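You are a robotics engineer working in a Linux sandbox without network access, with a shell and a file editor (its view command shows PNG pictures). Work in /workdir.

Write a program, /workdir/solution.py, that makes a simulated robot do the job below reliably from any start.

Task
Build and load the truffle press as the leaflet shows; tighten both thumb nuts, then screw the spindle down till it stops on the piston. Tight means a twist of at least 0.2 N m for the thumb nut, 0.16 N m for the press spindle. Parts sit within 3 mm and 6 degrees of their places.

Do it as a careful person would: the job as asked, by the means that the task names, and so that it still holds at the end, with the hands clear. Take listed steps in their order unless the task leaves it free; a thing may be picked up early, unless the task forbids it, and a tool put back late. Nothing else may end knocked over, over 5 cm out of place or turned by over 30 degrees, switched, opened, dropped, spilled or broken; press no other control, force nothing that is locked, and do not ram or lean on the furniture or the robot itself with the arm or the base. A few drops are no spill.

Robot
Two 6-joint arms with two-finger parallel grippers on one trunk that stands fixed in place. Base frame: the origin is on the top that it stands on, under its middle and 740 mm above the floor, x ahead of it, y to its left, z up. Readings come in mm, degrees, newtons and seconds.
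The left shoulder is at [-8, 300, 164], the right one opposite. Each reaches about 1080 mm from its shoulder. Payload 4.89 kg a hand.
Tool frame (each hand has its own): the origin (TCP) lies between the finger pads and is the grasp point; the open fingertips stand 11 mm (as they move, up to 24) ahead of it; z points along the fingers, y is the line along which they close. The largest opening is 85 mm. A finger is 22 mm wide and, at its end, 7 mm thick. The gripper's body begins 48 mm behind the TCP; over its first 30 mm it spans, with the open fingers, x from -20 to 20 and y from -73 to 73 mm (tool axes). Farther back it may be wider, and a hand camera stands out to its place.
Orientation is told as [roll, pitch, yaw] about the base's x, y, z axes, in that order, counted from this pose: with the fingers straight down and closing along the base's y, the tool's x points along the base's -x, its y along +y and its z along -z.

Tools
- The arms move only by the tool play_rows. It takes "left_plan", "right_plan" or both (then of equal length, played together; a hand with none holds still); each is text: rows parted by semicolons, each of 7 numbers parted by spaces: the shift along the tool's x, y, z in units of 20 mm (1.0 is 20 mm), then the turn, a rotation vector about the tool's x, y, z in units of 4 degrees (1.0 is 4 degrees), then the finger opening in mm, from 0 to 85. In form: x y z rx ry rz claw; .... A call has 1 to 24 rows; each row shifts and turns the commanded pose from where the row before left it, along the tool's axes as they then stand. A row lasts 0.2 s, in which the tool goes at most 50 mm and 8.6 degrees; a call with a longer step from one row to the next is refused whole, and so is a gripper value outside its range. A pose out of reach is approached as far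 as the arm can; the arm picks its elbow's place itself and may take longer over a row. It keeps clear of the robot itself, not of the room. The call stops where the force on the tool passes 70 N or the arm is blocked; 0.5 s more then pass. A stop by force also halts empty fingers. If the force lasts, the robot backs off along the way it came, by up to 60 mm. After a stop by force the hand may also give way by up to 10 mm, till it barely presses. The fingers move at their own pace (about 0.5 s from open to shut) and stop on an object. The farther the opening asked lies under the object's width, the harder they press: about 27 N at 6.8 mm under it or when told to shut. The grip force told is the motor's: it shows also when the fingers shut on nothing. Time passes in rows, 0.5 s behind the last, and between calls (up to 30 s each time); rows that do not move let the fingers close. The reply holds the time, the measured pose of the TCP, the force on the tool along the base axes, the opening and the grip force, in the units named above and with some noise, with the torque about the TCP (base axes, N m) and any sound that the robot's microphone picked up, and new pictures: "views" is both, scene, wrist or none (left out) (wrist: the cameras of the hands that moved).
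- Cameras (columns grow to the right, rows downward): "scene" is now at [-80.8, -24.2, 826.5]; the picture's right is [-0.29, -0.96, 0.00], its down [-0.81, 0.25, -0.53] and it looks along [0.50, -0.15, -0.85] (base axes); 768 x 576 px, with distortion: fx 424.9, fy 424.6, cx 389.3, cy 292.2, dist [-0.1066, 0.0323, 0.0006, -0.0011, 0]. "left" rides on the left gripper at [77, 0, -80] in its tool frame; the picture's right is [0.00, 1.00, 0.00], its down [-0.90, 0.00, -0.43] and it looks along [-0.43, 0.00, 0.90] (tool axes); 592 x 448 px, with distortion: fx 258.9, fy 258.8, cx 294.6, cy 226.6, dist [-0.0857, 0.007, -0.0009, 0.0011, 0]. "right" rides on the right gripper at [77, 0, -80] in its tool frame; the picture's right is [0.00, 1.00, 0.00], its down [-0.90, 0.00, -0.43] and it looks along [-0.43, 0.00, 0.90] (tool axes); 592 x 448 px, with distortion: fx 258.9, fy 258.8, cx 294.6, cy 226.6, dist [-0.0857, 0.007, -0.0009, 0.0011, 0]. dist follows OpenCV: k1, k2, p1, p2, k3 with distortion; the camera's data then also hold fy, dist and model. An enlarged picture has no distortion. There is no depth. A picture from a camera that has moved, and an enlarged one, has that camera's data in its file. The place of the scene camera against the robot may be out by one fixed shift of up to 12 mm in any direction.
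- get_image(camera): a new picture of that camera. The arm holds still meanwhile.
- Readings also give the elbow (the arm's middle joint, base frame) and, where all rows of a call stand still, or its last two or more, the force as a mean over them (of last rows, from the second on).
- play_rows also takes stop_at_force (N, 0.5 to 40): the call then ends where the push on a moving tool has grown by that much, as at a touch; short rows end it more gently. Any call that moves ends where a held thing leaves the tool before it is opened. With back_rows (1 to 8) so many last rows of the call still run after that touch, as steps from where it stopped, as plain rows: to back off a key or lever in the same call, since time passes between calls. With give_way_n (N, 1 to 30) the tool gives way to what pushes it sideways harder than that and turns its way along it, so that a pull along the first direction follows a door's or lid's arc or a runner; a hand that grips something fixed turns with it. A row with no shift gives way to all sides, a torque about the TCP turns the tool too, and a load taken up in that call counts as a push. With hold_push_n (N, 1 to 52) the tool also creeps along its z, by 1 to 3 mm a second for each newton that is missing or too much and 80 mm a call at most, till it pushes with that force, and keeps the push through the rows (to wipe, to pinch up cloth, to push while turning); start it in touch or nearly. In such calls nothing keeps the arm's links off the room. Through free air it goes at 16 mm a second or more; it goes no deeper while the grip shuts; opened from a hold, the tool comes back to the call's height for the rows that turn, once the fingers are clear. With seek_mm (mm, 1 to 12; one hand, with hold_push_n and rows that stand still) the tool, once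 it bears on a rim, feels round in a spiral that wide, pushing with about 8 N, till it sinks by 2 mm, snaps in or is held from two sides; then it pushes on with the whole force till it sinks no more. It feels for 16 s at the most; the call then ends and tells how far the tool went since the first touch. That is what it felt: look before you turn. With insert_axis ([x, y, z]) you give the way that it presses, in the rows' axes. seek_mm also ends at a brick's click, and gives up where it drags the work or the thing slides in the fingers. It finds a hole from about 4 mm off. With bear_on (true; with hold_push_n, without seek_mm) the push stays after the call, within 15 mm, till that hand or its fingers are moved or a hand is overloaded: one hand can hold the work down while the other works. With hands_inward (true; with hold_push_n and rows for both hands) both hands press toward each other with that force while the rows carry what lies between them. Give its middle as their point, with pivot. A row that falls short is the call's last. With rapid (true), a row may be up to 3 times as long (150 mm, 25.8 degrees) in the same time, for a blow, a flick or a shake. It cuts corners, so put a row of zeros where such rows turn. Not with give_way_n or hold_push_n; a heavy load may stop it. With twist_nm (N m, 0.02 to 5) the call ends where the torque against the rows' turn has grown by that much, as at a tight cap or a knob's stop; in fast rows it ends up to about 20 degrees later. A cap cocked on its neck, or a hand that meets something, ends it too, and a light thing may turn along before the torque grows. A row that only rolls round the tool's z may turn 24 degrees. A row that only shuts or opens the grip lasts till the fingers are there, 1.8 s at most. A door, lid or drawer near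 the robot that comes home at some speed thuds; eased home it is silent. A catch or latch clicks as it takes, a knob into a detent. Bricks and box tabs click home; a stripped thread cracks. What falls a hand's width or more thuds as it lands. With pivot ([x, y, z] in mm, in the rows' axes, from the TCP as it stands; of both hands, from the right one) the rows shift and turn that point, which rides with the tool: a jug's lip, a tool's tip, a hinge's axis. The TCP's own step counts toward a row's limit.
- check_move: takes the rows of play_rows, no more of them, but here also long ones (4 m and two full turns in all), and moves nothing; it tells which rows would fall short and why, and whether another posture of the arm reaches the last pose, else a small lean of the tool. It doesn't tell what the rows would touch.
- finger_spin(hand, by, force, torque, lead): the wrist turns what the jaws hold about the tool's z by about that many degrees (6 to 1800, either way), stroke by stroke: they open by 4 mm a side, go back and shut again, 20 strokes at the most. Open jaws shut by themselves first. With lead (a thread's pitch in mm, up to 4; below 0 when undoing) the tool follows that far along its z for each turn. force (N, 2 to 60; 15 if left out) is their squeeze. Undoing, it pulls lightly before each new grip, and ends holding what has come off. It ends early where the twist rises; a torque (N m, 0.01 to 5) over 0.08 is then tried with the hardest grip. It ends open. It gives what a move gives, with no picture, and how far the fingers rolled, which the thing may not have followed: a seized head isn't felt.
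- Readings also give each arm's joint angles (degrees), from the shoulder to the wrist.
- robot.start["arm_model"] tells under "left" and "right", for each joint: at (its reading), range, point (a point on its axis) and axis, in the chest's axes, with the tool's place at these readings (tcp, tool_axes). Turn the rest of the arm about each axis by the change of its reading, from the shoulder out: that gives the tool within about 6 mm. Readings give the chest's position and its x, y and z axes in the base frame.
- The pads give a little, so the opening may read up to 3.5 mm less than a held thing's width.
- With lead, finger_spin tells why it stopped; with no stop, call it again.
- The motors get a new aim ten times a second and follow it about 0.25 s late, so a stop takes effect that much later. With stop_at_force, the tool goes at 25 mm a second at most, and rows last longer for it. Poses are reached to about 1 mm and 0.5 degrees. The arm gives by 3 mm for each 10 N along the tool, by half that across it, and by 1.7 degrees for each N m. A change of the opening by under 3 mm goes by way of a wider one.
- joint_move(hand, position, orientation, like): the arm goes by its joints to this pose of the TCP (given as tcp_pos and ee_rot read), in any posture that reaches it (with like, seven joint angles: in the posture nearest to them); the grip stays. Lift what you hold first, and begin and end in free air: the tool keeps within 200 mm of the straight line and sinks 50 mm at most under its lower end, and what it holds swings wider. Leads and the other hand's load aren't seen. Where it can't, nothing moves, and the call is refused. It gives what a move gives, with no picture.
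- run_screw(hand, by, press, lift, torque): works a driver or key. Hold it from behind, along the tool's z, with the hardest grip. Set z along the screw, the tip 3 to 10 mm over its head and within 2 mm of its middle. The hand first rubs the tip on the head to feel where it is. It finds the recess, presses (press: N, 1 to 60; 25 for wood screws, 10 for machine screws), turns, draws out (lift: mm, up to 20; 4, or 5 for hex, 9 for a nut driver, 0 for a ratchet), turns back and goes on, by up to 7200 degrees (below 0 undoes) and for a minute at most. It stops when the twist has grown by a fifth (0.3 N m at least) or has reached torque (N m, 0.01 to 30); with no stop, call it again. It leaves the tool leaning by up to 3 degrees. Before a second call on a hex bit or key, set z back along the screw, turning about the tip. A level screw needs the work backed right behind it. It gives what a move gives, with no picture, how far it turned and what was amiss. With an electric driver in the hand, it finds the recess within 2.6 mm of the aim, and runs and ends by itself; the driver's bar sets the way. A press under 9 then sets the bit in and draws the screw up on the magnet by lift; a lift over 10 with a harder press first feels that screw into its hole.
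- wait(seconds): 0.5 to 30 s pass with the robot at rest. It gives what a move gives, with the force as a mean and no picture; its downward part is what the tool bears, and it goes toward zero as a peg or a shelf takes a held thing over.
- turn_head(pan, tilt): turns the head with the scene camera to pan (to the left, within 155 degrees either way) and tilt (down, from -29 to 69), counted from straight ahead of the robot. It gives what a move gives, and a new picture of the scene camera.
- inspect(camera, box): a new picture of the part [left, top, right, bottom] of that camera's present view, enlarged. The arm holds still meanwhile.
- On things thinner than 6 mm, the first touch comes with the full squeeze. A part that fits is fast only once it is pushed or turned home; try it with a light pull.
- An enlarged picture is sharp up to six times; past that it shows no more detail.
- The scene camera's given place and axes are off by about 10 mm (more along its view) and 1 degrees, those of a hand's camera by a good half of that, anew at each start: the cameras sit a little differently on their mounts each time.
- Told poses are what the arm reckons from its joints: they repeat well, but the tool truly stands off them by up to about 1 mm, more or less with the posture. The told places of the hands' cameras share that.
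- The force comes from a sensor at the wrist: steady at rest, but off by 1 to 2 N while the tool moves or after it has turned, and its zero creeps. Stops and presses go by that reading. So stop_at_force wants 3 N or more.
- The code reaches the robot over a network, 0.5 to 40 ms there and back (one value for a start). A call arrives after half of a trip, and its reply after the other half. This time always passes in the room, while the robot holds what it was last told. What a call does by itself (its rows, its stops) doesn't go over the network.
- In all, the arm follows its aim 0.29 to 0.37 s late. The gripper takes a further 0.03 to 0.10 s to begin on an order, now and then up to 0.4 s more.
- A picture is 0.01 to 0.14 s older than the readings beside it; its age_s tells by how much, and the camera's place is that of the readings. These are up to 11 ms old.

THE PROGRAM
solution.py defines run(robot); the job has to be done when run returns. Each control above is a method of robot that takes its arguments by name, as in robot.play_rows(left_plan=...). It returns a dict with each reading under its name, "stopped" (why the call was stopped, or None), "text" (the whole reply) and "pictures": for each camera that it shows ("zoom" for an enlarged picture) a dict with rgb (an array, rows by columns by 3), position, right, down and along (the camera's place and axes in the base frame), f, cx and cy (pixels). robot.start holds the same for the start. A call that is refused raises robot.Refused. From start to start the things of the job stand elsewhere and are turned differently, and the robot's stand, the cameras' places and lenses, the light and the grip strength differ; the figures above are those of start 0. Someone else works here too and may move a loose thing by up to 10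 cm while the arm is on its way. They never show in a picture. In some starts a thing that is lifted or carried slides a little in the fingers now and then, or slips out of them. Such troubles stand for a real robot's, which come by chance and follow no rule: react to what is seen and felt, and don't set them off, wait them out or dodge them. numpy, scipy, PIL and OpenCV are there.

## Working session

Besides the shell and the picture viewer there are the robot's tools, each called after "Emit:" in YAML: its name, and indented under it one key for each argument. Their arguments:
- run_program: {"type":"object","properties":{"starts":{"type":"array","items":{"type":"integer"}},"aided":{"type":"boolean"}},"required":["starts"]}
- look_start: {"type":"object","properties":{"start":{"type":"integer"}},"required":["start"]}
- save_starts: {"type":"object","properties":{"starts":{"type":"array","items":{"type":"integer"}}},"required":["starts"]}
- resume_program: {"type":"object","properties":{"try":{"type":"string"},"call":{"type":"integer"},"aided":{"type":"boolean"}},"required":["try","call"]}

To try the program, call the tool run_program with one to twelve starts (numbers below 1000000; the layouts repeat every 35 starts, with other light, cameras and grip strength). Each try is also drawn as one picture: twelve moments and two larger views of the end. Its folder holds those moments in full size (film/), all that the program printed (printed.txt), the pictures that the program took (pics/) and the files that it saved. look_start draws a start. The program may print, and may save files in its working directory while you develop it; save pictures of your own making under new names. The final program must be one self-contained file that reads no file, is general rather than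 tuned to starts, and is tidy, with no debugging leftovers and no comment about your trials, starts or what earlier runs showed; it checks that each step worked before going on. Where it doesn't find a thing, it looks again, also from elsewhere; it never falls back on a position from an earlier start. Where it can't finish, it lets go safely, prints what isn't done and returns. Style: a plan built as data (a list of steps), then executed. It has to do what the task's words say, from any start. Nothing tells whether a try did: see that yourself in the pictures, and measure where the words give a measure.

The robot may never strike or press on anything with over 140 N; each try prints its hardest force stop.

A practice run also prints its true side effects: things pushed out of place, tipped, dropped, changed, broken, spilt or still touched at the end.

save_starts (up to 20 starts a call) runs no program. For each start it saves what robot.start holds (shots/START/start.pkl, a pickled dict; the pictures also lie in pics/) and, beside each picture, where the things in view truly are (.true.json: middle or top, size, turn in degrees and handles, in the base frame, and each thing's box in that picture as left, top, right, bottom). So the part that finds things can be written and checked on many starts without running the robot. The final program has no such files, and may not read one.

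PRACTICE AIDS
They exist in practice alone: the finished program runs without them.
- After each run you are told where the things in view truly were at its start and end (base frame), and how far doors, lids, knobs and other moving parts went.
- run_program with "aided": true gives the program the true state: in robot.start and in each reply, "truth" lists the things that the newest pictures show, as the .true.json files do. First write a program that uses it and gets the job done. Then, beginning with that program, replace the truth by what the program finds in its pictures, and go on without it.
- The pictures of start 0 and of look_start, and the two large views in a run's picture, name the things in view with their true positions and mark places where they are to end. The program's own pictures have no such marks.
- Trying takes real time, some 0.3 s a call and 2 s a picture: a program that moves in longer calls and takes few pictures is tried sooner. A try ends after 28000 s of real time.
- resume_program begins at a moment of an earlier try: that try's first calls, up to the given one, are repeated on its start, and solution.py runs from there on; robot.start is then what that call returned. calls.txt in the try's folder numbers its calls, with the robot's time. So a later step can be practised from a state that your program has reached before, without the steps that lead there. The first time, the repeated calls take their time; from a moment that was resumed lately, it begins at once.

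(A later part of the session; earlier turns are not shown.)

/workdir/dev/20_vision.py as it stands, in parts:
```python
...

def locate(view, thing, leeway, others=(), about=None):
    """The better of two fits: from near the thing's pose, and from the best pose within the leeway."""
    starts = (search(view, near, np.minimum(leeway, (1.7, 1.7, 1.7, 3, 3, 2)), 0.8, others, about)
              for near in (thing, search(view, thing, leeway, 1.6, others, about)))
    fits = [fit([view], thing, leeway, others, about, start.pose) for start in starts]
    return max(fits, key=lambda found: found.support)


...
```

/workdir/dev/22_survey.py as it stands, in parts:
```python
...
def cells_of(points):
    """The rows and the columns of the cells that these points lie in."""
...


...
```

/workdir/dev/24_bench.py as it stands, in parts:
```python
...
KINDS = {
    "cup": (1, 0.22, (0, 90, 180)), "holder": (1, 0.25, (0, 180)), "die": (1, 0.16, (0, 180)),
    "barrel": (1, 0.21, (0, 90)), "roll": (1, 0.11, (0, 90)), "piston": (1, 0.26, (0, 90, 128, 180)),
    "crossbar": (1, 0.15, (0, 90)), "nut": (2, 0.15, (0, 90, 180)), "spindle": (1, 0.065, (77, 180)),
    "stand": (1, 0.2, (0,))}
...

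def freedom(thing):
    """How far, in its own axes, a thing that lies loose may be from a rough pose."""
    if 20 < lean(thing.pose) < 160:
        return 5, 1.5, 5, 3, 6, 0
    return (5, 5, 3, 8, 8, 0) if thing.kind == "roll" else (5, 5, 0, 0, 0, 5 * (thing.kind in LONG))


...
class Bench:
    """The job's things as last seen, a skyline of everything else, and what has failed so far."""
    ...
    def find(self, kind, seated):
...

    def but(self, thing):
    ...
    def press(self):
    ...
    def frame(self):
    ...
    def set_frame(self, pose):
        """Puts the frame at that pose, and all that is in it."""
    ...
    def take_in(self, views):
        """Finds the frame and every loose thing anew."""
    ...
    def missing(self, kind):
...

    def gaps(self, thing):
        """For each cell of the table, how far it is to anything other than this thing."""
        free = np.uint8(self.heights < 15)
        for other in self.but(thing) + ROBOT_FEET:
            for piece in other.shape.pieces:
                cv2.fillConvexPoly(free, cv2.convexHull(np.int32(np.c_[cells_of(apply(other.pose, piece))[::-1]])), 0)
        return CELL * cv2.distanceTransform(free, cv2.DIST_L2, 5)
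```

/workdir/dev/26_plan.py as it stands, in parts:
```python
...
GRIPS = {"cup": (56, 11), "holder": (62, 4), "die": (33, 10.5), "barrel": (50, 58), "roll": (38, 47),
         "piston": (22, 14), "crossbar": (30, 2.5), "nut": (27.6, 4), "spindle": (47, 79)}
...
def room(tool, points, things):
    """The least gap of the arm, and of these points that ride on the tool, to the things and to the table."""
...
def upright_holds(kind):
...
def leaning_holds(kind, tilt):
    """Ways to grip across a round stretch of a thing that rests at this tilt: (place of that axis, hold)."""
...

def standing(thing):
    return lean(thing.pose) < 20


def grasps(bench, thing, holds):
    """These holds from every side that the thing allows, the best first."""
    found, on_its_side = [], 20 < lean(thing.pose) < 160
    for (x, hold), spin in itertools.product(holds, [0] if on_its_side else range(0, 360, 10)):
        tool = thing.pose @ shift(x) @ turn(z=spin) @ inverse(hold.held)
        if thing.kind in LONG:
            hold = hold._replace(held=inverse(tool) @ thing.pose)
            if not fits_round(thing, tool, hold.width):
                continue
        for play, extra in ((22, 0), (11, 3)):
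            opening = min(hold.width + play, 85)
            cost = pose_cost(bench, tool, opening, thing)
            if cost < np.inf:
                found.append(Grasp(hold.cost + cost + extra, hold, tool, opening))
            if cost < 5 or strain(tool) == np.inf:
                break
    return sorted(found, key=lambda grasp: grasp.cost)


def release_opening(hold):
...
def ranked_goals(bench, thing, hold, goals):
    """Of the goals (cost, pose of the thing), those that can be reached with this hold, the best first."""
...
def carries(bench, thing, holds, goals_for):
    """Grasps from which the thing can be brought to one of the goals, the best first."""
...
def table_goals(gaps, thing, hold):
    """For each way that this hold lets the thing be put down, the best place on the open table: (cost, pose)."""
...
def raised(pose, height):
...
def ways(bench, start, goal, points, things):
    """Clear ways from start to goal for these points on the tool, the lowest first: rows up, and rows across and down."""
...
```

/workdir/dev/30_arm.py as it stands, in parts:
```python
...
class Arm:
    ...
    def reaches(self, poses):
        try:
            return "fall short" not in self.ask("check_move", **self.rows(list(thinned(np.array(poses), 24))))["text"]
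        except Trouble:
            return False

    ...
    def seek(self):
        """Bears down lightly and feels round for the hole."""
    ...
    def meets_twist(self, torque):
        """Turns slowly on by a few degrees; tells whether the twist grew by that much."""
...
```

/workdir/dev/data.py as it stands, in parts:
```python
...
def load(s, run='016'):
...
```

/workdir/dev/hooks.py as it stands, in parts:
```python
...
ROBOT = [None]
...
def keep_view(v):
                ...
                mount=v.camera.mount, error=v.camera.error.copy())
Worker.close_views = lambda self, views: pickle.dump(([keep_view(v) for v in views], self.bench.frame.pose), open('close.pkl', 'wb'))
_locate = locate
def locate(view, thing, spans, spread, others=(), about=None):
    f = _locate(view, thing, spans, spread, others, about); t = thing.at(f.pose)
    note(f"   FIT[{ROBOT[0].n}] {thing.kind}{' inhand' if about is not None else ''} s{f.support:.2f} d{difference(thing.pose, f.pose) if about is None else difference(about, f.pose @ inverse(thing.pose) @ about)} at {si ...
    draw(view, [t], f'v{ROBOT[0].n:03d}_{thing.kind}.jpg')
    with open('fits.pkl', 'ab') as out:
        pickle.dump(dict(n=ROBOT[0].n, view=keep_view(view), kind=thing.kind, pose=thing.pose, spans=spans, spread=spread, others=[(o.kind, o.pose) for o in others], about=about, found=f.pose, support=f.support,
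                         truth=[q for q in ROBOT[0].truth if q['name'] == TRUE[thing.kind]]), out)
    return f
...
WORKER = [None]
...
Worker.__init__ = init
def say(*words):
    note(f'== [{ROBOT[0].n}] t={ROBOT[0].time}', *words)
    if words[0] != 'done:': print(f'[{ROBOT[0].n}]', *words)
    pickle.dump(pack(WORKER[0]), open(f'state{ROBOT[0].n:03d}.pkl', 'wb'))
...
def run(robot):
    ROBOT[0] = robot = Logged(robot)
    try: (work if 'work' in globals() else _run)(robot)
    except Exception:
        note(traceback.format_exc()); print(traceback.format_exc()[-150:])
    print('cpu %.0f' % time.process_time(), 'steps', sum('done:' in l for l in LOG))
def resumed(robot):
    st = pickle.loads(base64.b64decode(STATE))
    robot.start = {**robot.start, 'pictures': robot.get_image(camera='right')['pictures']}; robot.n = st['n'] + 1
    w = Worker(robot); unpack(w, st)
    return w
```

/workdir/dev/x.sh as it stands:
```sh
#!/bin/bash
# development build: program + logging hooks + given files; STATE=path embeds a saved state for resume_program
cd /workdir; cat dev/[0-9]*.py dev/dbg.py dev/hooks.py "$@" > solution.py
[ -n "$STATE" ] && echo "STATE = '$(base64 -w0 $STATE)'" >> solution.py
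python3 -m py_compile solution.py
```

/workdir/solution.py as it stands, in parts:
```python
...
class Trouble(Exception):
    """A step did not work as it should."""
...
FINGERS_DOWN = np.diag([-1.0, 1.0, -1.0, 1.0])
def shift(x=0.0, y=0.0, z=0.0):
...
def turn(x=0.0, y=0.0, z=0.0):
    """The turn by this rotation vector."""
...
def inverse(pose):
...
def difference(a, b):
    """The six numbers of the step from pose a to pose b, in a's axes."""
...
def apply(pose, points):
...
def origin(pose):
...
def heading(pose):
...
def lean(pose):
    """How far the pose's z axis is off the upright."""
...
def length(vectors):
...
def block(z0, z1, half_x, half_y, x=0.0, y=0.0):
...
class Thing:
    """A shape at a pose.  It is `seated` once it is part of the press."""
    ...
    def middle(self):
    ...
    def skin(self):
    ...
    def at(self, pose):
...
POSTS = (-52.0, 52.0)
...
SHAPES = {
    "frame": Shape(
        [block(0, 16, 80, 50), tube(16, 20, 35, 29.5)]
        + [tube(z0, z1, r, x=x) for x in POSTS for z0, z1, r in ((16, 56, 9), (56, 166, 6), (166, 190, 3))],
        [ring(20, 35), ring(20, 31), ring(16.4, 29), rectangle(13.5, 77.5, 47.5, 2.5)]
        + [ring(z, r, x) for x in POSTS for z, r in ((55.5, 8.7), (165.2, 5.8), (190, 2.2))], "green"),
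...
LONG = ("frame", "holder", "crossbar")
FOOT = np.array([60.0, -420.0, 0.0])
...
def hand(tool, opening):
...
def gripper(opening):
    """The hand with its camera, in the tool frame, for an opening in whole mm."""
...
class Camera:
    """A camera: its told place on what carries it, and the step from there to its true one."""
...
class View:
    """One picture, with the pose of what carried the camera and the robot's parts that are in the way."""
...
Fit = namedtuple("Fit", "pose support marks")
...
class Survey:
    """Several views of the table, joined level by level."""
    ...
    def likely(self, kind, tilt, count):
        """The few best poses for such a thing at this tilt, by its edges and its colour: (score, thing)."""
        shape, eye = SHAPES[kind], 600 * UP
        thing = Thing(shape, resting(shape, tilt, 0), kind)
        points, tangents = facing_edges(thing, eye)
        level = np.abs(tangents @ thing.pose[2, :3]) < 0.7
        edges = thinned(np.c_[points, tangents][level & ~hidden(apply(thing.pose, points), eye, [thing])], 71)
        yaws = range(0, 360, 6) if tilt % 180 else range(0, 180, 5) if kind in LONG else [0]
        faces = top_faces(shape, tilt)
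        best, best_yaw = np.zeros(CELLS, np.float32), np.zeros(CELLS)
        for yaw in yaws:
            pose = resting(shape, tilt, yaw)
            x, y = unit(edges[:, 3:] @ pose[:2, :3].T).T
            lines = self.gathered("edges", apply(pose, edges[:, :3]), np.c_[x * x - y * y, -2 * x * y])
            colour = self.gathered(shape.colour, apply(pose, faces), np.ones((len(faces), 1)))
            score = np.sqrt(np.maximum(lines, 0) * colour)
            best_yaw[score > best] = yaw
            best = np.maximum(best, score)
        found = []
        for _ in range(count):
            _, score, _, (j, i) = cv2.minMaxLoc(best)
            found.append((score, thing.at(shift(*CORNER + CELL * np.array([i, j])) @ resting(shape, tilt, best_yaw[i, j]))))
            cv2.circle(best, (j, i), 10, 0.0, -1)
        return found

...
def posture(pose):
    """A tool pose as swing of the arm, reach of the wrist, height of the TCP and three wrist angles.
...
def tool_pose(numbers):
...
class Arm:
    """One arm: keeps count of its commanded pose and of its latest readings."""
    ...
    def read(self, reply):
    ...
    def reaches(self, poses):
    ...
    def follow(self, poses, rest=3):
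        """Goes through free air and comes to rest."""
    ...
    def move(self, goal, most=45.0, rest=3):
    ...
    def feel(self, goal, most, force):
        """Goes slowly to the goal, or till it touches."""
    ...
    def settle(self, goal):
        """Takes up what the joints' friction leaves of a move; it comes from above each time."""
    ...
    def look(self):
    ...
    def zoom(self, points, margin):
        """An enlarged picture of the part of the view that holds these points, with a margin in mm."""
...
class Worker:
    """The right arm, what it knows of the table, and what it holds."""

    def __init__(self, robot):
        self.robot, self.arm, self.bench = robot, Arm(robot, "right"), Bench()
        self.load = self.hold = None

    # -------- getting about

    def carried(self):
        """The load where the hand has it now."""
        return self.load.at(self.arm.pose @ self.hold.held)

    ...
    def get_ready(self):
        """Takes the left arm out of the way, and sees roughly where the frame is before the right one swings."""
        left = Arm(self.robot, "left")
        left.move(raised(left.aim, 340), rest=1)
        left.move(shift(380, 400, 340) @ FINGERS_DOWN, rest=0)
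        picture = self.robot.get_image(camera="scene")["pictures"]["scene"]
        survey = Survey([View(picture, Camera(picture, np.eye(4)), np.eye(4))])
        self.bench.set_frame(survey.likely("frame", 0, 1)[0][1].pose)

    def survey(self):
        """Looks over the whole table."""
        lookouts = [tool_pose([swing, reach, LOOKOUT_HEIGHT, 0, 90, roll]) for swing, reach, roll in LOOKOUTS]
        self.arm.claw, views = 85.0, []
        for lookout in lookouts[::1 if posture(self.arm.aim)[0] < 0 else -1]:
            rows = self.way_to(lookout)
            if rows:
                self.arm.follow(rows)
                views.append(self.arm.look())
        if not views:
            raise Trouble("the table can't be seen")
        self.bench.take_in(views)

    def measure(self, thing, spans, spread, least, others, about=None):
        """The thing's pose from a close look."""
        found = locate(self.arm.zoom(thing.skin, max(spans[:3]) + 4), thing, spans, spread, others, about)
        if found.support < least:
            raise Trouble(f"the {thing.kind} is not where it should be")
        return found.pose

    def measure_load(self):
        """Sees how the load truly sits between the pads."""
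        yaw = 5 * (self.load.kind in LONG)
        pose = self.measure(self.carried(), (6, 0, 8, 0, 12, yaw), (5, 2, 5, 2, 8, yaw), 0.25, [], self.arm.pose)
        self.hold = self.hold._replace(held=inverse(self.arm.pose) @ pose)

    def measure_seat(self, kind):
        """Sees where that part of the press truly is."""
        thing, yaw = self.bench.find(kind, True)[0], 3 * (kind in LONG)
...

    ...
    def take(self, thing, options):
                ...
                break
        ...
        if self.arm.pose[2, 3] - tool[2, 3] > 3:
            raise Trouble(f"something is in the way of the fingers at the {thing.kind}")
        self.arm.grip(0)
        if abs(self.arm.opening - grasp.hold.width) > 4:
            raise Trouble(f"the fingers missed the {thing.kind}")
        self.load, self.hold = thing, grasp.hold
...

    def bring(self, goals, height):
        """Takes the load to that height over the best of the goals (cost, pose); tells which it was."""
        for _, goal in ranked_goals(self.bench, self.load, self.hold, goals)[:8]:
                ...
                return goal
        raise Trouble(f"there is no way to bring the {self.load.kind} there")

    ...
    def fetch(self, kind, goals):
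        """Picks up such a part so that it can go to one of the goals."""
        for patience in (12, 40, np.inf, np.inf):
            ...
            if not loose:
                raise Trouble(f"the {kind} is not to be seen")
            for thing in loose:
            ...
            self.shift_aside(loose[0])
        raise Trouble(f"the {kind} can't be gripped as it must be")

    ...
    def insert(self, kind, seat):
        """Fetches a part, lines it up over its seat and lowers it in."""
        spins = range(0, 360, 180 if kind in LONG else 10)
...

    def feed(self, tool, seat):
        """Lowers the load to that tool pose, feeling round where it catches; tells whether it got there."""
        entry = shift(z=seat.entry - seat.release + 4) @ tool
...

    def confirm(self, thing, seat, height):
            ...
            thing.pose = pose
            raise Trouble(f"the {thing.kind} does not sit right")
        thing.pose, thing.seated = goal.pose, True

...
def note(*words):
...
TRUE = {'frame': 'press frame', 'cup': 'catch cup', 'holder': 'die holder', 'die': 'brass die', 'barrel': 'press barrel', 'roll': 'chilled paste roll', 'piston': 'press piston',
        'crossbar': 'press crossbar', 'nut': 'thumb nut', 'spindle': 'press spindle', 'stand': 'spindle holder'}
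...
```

View /tmp/m.png

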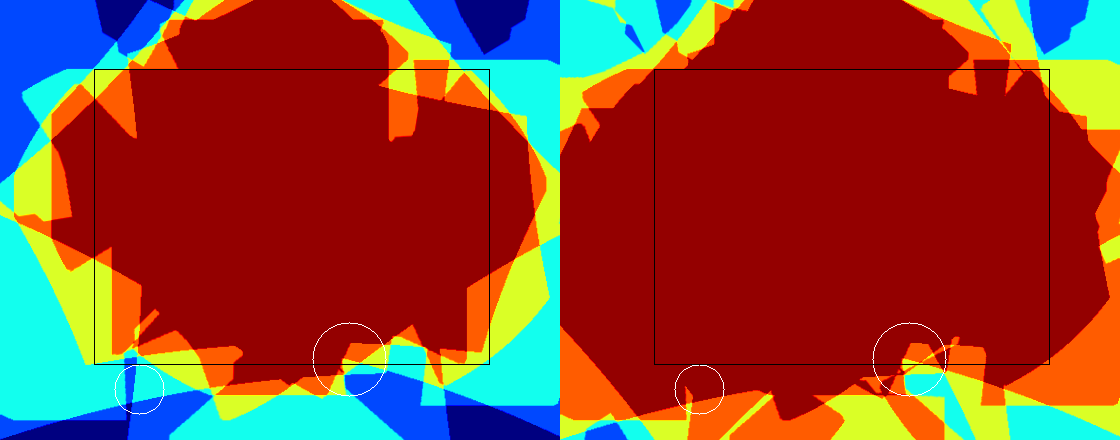

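```bash
cd /workdir; cat > dev/40_job.py <<'EOF'
# ---------------------------------------------------------------- handling things

# Places for looking over the table, as swing of the arm, reach of the wrist and roll of the hand.
LOOKOUTS = ((-88, 205, -70), (-50, 400, -80), (-38, 390, -165), (-30, 190, -120), (-7, 375, -165),
            (2, 230, 0), (20, 280, 110), (34, 520, 165), (31, 475, 60), (50, 355, 40))
MORE_LOOKOUTS = ((-120, 260, -60), (-75, 420, -150), (-20, 560, -120), (15, 600, -100), (55, 560, -150), (45, 640, 90))
LOOKOUT_HEIGHT = 330.0
HOVER = 75.0

# The share of a thing's edges that a close look must show: to settle it at once, and to count at all.
CLEAR_SIGHT, LEAST_SIGHT = 0.62, 0.33


class Handler:
    """The right arm, what it knows of the table, and what it holds."""

    def __init__(self, robot):
        self.robot, self.arm, self.bench = robot, Arm(robot, "right"), Bench()
        self.load = self.hold = None

    # -------- getting about

    def carried(self):
        """The load where the hand has it now."""
        return self.load.at(self.arm.pose @ self.hold.held)

    def travel(self, goal, opening=None, then=()):
        """Goes to that tool pose, if there is a clear way and the arm can go on from there; tells whether it went."""
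        points = gripper(round(max(opening or 0, self.arm.opening))).skin
        if self.load:
            points = np.vstack([points, apply(self.hold.held, self.load.shape.skin)])
        for rise, rest in itertools.islice(ways(self.bench, self.arm.aim, goal, points, self.bench.but(self.load)), 6):
            if self.arm.reaches(rise + rest + list(then)):
                if opening and abs(opening - self.arm.claw) > 1:
                    self.arm.follow(rise, rest=0)
                    self.arm.claw, rise = opening, []
                self.arm.follow(rise + rise[-1:] + rest)
                return True
        return False

    def withdraw(self, by):
        self.arm.move(shift(z=by) @ self.arm.aim, 12)

    # -------- looking

    def get_ready(self):
        """Takes the left arm out of the way, and sees roughly where the frame is before the right one swings."""
        left = Arm(self.robot, "left")
        left.move(raised(left.aim, 340), rest=1)
        left.move(shift(380, 400, 340) @ FINGERS_DOWN, rest=0)
        picture = self.robot.get_image(camera="scene")["pictures"]["scene"]
        survey = Survey([View(picture, Camera(picture, np.eye(4)), np.eye(4))])
        self.bench.set_frame(survey.likely("frame", 0, 1)[0][1].pose)

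    def survey(self):
        """Looks over the whole table, and from more places if a part is missing."""
        views = []
        for lookouts in (LOOKOUTS, MORE_LOOKOUTS):
            for swing, reach, roll in lookouts[::1 if posture(self.arm.aim)[0] < 0 else -1]:
                if self.travel(tool_pose([swing, reach, LOOKOUT_HEIGHT, 0, 90, roll]), 85):
                    views.append(self.arm.look())
            if not views:
                raise Trouble("the table can't be seen")
            self.bench.take_in(views)
            if not any(map(self.bench.missing, GRIPS)):
                return

    def measure(self, thing, leeways, others, about=None):
        """The thing's pose from a close look; each further leeway is tried only if the one before doesn't do."""
        view, best = self.arm.zoom(thing.skin, max(leeways[0][:3]) + 4), Fit(thing.pose, LEAST_SIGHT - 0.05, [])
        for leeway in leeways:
            found = locate(view, thing, leeway, others, about)
            best = found if found.support > best.support + 0.05 else best
            if best.support > CLEAR_SIGHT:
                break
        if not best.marks:
            self.bench.doubted_things.append(thing.at(thing.pose))
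            raise Trouble(f"the {thing.kind} is not where it should be")
        return best.pose

    def measure_resting(self, thing):
        yaw = 6 * (thing.kind in LONG)
        if on_its_side(thing):
            return self.measure(thing, [(8, 1.5, 10, 12, 8, 0)], self.bench.but(thing))
        top = thing.pose @ shift(z=thing.shape.height * standing(thing))
        return self.measure(thing, [(10, 10, 0, 0, 0, yaw), (4, 4, 5, 12, 12, yaw / 4)], self.bench.but(thing), top)

    def measure_load(self):
        """Sees how the load truly sits between the pads."""
        yaw = 6 * (self.load.kind in LONG)
        pose = self.measure(self.carried(), [(6, 1.5, 8, 1.5, 10, yaw), (14, 1.5, 14, 1.5, 24, yaw)], [], self.arm.pose)
        self.hold = self.hold._replace(held=inverse(self.arm.pose) @ pose)

    # -------- taking and putting down

    def grip(self, thing, options):
        """Shuts the fingers on the thing by the first of these grasps that the arm can get to; returns its hold."""
        for grasp in options[:8]:
            if self.travel(shift(z=HOVER) @ grasp.tool, grasp.opening, [shift(z=-4) @ grasp.tool]):
                break
        else:
            return None
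        pose = self.measure_resting(thing)
        tool, thing.pose = pose @ inverse(thing.pose) @ grasp.tool, pose
        over = thing.skin[:, 2].max() + 12 - hand(tool, grasp.opening).skin[:, 2].min()
        self.arm.move(shift(z=min(over, HOVER)) @ tool, 22, rest=1)
        if self.arm.feel(tool, 4, 6):
            if self.arm.pose[2, 3] - tool[2, 3] > 4:
                raise Trouble(f"something is in the way of the fingers at the {thing.kind}")
            self.withdraw(1.5)
        self.arm.grip(0)
        if abs(self.arm.opening - grasp.hold.width) > 3.5:
            self.arm.grip(grasp.opening)
            raise Trouble(f"the fingers missed the {thing.kind}")
        return grasp.hold

    def take(self, thing, options):
        self.hold = self.grip(thing, options)
        self.load = thing if self.hold else None
        return bool(self.load)

    def bring(self, goals, height):
        """Takes the load to that height over the best of the goals (cost, pose); tells which it was."""
        for _, goal in ranked_goals(self.bench, self.load, self.hold, goals)[:8]:
            tool = goal @ inverse(self.hold.held)
            if self.travel(shift(z=height) @ tool, then=[tool]):
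                return goal
        raise Trouble(f"there is no way to bring the {self.load.kind} there")

    def let_go(self):
        thing, self.load = self.load, None
        self.arm.grip(release_opening(self.hold))
        self.withdraw(45)
        return thing

    def set_down(self):
        """Puts the load on a free spot of the table."""
        goal = self.bring(table_goals(self.bench.gaps(self.load), self.load, self.hold), HOVER + 10)
        tool = goal @ inverse(self.hold.held)
        if not self.arm.feel(shift(z=15) @ tool, 5, 8):
            self.arm.feel(shift(z=-8) @ tool, 2.5, 4)
        if self.arm.pose[2, 3] - tool[2, 3] > 16:
            self.bench.block(self.load.at(goal))
            raise Trouble(f"something is under the {self.load.kind}")
        thing = self.let_go()
        thing.pose = goal
        if lean(goal) > 3:
            self.survey()

    def shift_aside(self, thing):
        """Moves a thing to where it is easier to grip, and turns it towards the upright; tells whether it could."""
        gaps, tilts = self.bench.gaps(thing), KINDS[thing.kind][2] if thing.kind in KINDS else (0,)
        holds = leaning_holds(thing.kind, min(tilts, key=lambda tilt: abs(tilt - lean(thing.pose))))
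        if not self.take(thing, carries(self.bench, thing, holds, lambda hold: table_goals(gaps, thing, hold))):
            return False
        self.set_down()
        return True

    def make_way(self, thing):
        """Shifts the thing, or else one of its neighbours; tells whether it could."""
        near = [other for other in self.bench.things if other.kind in GRIPS and not other.seated and other is not thing]
        near.sort(key=lambda other: length(other.middle - thing.middle))
        return any(map(self.shift_aside, [thing] + near[:2]))

    def fetch(self, kind, goals):
        """Picks up such a part so that it can go to one of the goals."""
        for patience in (12, 40, np.inf, np.inf):
            loose = self.bench.find(kind, False)
            if not loose:
                raise Trouble(f"the {kind} is not to be seen")
            choices = [(thing, carries(self.bench, thing, working_holds(thing), lambda hold: goals)) for thing in loose]
            if any(self.take(thing, [grasp for grasp in options if grasp.cost < patience + 30 * (kind == "spindle")])
                   for thing, options in choices):
                return
            if not self.shift_aside(loose[0]):
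                if any(self.take(thing, options) for thing, options in choices):
                    return
                self.make_way(loose[0])
        raise Trouble(f"the {kind} can't be gripped as it must be")

    # -------- getting out of trouble

    def free_hand(self):
        if self.load and abs(self.arm.opening - self.hold.width) > 3.5:
            self.load = None
        if self.load:
            self.set_down()
        elif self.arm.pose[2, 3] < LOOKOUT_HEIGHT:
            self.withdraw(45)

    def attempt(self, action, details):
        """Does a step; after any trouble it frees the hand, looks over the table again and tries anew."""
        for failures in range(8):
            try:
                if failures:
                    self.free_hand()
                    self.survey()
                return action(self, *details)
            except Trouble as trouble:
                reason = str(trouble)
                print("Trouble:", reason)
                self.bench.shunned_poses.append(self.arm.aim)
        raise Trouble(reason)

    def stand_clear(self):
        """Leaves the hand empty and well above everything."""
        for action in (self.free_hand, self.free_hand, lambda: self.arm.move(raised(self.arm.aim, 400), 25)):
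            try:
                action()
            except Trouble as trouble:
                print("Trouble:", trouble)


# ---------------------------------------------------------------- building the press

# Where a part goes: the part that guides it, its place along the line of the posts, and the heights of its foot:
# where it enters, where it is let go, how much higher than that is still in, and where it then rests.
Seat = namedtuple("Seat", "kind guide x entry release slack rest")

# How a part is screwed home: the pitch, the twist to tighten it with, and the height at which its foot ends.
Thread = namedtuple("Thread", "pitch torque end")

OVER_PRESS = 207.0


class Builder(Handler):
    """The steps of the job."""

    def frame_in_reach(self):
        return 285 < length(self.bench.frame.middle[:2] - FOOT[:2]) < 740

    def place_frame(self):
        """Moves the frame if it stands where the hand can't come down on it."""
        for _ in range(4):
            if self.frame_in_reach():
                return
            self.make_way(self.bench.frame)
            self.survey()
        raise Trouble("the frame can't be brought within reach")

    def seat_pose(self, seat, height):
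        return self.bench.frame.pose @ shift(seat.x, 0, height)

    def occupant(self, seat):
        """The part that is known to be in that seat, or None."""
        place = origin(self.seat_pose(seat, seat.rest))
        return next((thing for thing in self.bench.find(seat.kind, True) if length(origin(thing.pose) - place) < 25), None)

    def measure_press(self, kind):
        """Sees where that part of the press truly is."""
        thing = self.bench.find(kind, True)[0]
        others = [other for other in self.bench.press if other is not thing] + ([self.carried()] if self.load else [])
        pose = self.measure(thing, [(10, 10, 0, 0, 0, 6 * (kind in LONG))], others)
        self.bench.set_frame(pose @ inverse(thing.pose) @ self.bench.frame.pose)

    def insert(self, seat):
        """Fetches a part, lines it up over its seat and lowers it in."""
        goals = [(0, self.seat_pose(seat, seat.release) @ turn(z=spin))
                 for spin in range(0, 360, 180 if seat.kind in LONG else 10)]
        self.fetch(seat.kind, goals)
        goal = inverse(self.bench.frame.pose) @ self.bring(goals, OVER_PRESS - seat.release)
        for _ in range(3):
            self.measure_load()
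            self.measure_press(seat.guide)
            part = self.bench.frame.pose @ goal
            if seat.kind not in LONG:
                part = part @ turn(z=heading(inverse(part) @ self.carried().pose))
            tool = part @ inverse(self.hold.held)
            if room(tool, gripper(round(self.hold.width)).skin, self.bench.but(self.load)) < -3:
                raise Trouble(f"the {seat.kind} has slid too far in the fingers")
            self.arm.move(shift(z=OVER_PRESS - seat.release) @ tool, 4, rest=1)
            if self.feed(tool, seat):
                return
            self.arm.move(shift(z=OVER_PRESS - seat.release) @ tool, 8)
        raise Trouble(f"the {seat.kind} does not go in")

    def feed(self, tool, seat):
        """Lowers the load to that tool pose, feeling round where it catches; tells whether it got there."""
        entry = shift(z=seat.entry - seat.release + 4) @ tool
        if self.arm.feel(entry, 5, 10) and self.arm.pose[2, 3] > entry[2, 3] + 2:
            return False
        self.arm.settle(entry)
        for seeks in range(3):
            if seeks:
                self.arm.seek()
            self.arm.feel(shift(z=min(tool[2, 3] - 4 - self.arm.aim[2, 3], 0)) @ self.arm.aim, 1.8, 8)
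            if self.arm.pose[2, 3] - tool[2, 3] < seat.slack:
                return True
        return False

    def confirm(self, thing, seat, height):
        """Checks by sight that the part sits at that height of its seat, and counts it as part of the press."""
        goal, others = thing.at(self.seat_pose(seat, height)), [other for other in self.bench.press if other is not thing]
        thing.seated = False
        thing.pose = self.measure(goal, [(3, 3, 6, 1.5, 1.5, 0), (5, 5, 14, 8, 8, 0)], others)
        off = difference(goal.pose, thing.pose)
        if length(off[:2]) > 3 or abs(off[2]) > 3 + (thing.kind == "roll") or length(off[3:]) > 5:
            raise Trouble(f"the {thing.kind} does not sit right")
        thing.pose, thing.seated = goal.pose, True

    def look_in_seat(self, seat, heights):
        """Looks whether a part that is nowhere on the table is in its seat after all."""
        thing = Thing(SHAPES[seat.kind], self.seat_pose(seat, heights[0]), seat.kind)
        for grasp in grasps(self.bench, thing, upright_holds(seat.kind))[:8]:
            if self.travel(shift(z=HOVER) @ grasp.tool, grasp.opening):
                self.bench.things.append(thing)
                return self.confirm(thing, seat, heights[0])

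    def put_in(self, seat):
        if not self.bench.find(seat.kind, False):
            self.look_in_seat(seat, [seat.rest])
        if not self.occupant(seat):
            self.insert(seat)
            self.confirm(self.let_go(), seat, seat.rest)

    def screw_home(self, seat, thread):
        """Grips the part from above, turns it till it is tight, and proves the twist with a turn of its own."""
        if not self.occupant(seat):
            self.put_in(seat)
        thing = self.occupant(seat)
        if not self.grip(thing, grasps(self.bench, thing, upright_holds(seat.kind))):
            raise Trouble(f"the {seat.kind} can't be gripped from above")
        start, turned, tight = thing.pose, 0.0, False
        needed = 360 * (start[2, 3] - thread.end) / thread.pitch
        while not tight and turned < needed + 900:
            by, risen = self.arm.spin(900, thread.pitch, thread.torque)
            turned += max(by, 90)
            thing.pose = shift(z=-thread.pitch * min(turned, needed) / 360) @ start
            if risen:
                self.arm.grip(0)
                tight = self.arm.meets_twist(thread.torque)
        self.arm.grip(GRIPS[seat.kind][0] + 14)
        self.withdraw(45)
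        if not tight:
            raise Trouble(f"the {seat.kind} does not get tight")
        self.confirm(thing, seat, thread.end)

EOF
cat > dev/90_run.py <<'EOF'

# ---------------------------------------------------------------- the plan

NUTS = [Seat("nut", "crossbar", x, 190, 185.4, 2.6, 185.4) for x in POSTS]
SPINDLE = Seat("spindle", "crossbar", 0, 180, 173, 3.5, 173)

PLAN = [
    ("left hand out of the way", Builder.get_ready),
    ("parts found", Builder.survey),
    ("frame within reach", Builder.place_frame),
    ("catch cup in the ring", Builder.put_in, Seat("cup", "frame", 0, 20, 16, 2, 16)),
    ("die holder over the posts", Builder.put_in, Seat("holder", "frame", 0, 166, 56, 3, 56)),
    ("die in its holder", Builder.put_in, Seat("die", "holder", 0, 74, 68.5, 1.5, 60)),
    ("barrel on the die", Builder.put_in, Seat("barrel", "holder", 0, 76, 64, 3, 64)),
    ("paste roll in the barrel", Builder.put_in, Seat("roll", "barrel", 0, 144, 105, 10, 76)),
    ("piston on the roll", Builder.put_in, Seat("piston", "barrel", 0, 144, 134, 4, 134)),
    ("crossbar on the posts", Builder.put_in, Seat("crossbar", "frame", 0, 190, 166, 3, 166)),
    ("first thumb nut on its stud", Builder.put_in, NUTS[0]),
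    ("first thumb nut tight", Builder.screw_home, NUTS[0], Thread(0.8, 0.3, 180)),
    ("second thumb nut on its stud", Builder.put_in, NUTS[1]),
    ("second thumb nut tight", Builder.screw_home, NUTS[1], Thread(0.8, 0.3, 180)),
    ("spindle in the crossbar", Builder.put_in, SPINDLE),
    ("spindle down on the piston", Builder.screw_home, SPINDLE, Thread(3, 0.25, 158)),
]


def run(robot):
    builder = Builder(robot)
    for done, (name, action, *details) in enumerate(PLAN):
        try:
            builder.attempt(action, details)
        except Trouble as trouble:
            print(f"Giving up, as {trouble}. Not done:", "; ".join(name for name, *_ in PLAN[done:]))
            break
        print("Done:", name)
    builder.stand_clear()
EOF
python3 - <<'EOF'
def sub(p, old, new):
    s = open(p).read(); assert s.count(old) == 1, (p, old, s.count(old)); open(p, 'w').write(s.replace(old, new))
p = 'dev/26_plan.py'
sub(p, '''def standing(thing):
    return lean(thing.pose) < 20

''', '''def working_holds(thing):
    """The holds by which a thing, as it rests, can go straight into the press."""
    if standing(thing):
        return upright_holds(thing.kind)
    if thing.kind != "spindle" or not on_its_side(thing):
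        return []
    return [(x, hold._replace(cost=hold.cost + lean(hold.held @ FINGERS_DOWN) / 8 + 15 * (hold.held[0, 3] < 0)))
            for x, hold in leaning_holds("spindle", 77)]

''')
sub(p, '''    found, on_its_side = [], 20 < lean(thing.pose) < 160
    for (x, hold), spin in itertools.product(holds, [0] if on_its_side else range(0, 360, 10)):''', '''    found = []
    for (x, hold), spin in itertools.product(holds, [0] if on_its_side(thing) else range(0, 360, 10)):''')
p = 'dev/24_bench.py'
sub(p, '''def freedom(thing):''', '''def standing(thing):
    return lean(thing.pose) < 20


def on_its_side(thing):
    return 20 <= lean(thing.pose) < 160


def freedom(thing):''')
sub(p, '''    if 20 < lean(thing.pose) < 160:''', '''    if on_its_side(thing):''')
sub(p, '''    def gaps(self, thing):''', '''    def block(self, thing):
        """Notes that something unseen stands where this thing would."""
        self.heights[cells_of(thing.skin)] = np.maximum(self.heights[cells_of(thing.skin)], 60)

    def gaps(self, thing):''')
p = 'dev/hooks.py'
s = open(p).read()
s = s.replace("Worker.close_views = lambda self, views: pickle.dump(([keep_view(v) for v in views], self.bench.frame.pose), open('close.pkl', 'wb'))\n", '')
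s = s.replace('thing, spans, spread, others', 'thing, leeway, others').replace('spans=spans, spread=spread', 'leeway=leeway').replace('Worker', 'Builder')
s = s.replace("' inhand' if about is not None else ''", "' inhand' if inhand else ''").replace("if about is None else difference(about", "if not inhand else difference(about")
s = s.replace("t = thing.at(f.pose)\n", "t = thing.at(f.pose); inhand = about is WORKER[0].arm.pose\n").replace("about=about,", "about=about, inhand=inhand,")
s = s.replace('''def say(*words):
    note(f'== [{ROBOT[0].n}] t={ROBOT[0].time}', *words)
    if words[0] != 'done:': print(f'[{ROBOT[0].n}]', *words)''', '''import builtins
def print(*words):
    note(f'== [{ROBOT[0].n}] t={ROBOT[0].time}', *words)
    if words[0] != 'Done:': builtins.print(f'[{ROBOT[0].n}]', *words)''')
s = s.replace("; print(traceback", "; builtins.print(traceback").replace("    print('cpu", "    builtins.print('cpu").replace("'done:' in l", "'Done:' in l")
s = s.replace("def resumed(robot):", '''def go_on(w, first):
    for name, action, *details in PLAN[first:]:
        w.attempt(action, details); print('Done:', name)
    w.stand_clear()
def tr(*kinds):
    for t in ROBOT[0].truth:
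        if t['name'] in [TRUE[k] for k in kinds]: note('   TRUTH', t['name'], t['centre'], t['yaw'], t['tilt'])
def resumed(robot):''')
open(p, 'w').write(s)
EOF
cat > dev/e20.py <<'EOF'
def work(robot):
    go_on(resumed(robot), 14)
EOF
STATE=runs/019_start4/state258.pkl dev/x.sh dev/e20.py; python3 -m pyflakes solution.py 2>/dev/null | head
```

```text
(no output)
```

Emit:
resume_program:
  try: "019_start4"
  call: 258
  aided: true

```text
start 4: the program ran to its end; ended at 1789 s after 360 calls; force stops 0; side effects: none; picture: runs/022_start4/film.png
truly, at the start (base frame, mm): press frame middle [390.0, -255.0, 95.0], turned -90.0 degrees; catch cup middle [235.0, -204.0, 13.0], turned -156.0 degrees; die holder middle [380.0, -91.0, 9.0], turned 10.0 degrees; brass die middle [224.0, -65.0, 8.0], turned 106.0 degrees; press barrel middle [495.0, -346.0, 40.0], turned -49.0 degrees; chilled paste roll middle [610.0, -11.0, 29.0], turned -107.0 degrees; press piston middle [495.0, -232.0, 12.0], turned -102.0 degrees; press crossbar middle [409.0, -493.0, 7.0], turned -4.0 degrees; thumb nut middle [399.0, -434.0, 8.0], turned 101.0 degrees; thumb nut middle [345.0, -367.0, 8.0], turned 104.0 degrees; press spindle middle [279.0, -417.0, 16.0], turned 164.0 degrees; fountain auger middle [450.0, 35.0, 88.0], turned -90.0 degrees; small white board middle [523.0, -70.0, 2.0], turned -90.0 degrees; auger holder middle [450.0, 35.0, 30.0], turned -90.0 degrees; leaflet middle [697.0, -267.0, 133.0], turned -89.0 degrees; fountain tower middle [428.0, 135.0, 70.0], turned -90.0 degrees
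truly, at the end (base frame, mm): press frame middle [386.0, -255.0, 95.0], turned -111.0 degrees; catch cup middle [385.0, -254.0, 29.0], turned -55.0 degrees; die holder middle [386.0, -255.0, 65.0], turned 69.0 degrees; press barrel middle [386.0, -255.0, 104.0], turned 11.0 degrees; chilled paste roll middle [387.0, -254.0, 105.0], turned 3.0 degrees; press piston middle [386.0, -256.0, 146.0], turned 169.0 degrees; press crossbar middle [386.0, -255.0, 173.0], turned -111.0 degrees; thumb nut middle [367.0, -303.0, 188.0], turned 132.0 degrees; thumb nut middle [405.0, -206.0, 188.0], turned 53.0 degrees; press spindle middle [386.0, -255.0, 205.0], turned 36.0 degrees; fountain base middle [353.0, 270.0, 41.0], turned -90.0 degrees; medium fountain tier middle [325.0, 45.0, 15.0], turned -90.0 degrees; fountain auger middle [450.0, 35.0, 88.0], turned -90.0 degrees; small fountain tier middle [265.0, 150.0, 13.0], turned -90.0 degrees; fountain tower middle [428.0, 135.0, 70.0], turned -90.0 degrees; leaflet middle [689.0, 270.0, 133.0], turned -90.0 degrees
[328] Trouble: the spindle does not get tight
[400] Trouble: the spindle does not get tight
[475] Trouble: the spindle does not get tight
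[550] Trouble: the spindle does not get tight
[585] Trouble: the robot refused play_rows: row 23 steps farther than a row can; nothing moved
ve determinant (left-handed or null coordinate frame) in rotation matrix 0: [[  0.03  -2.61   0.  ]
 [ -2.61 249.16   0.  ]
 [  0.     0.     1.  ]].

cpu 39 steps 2
```

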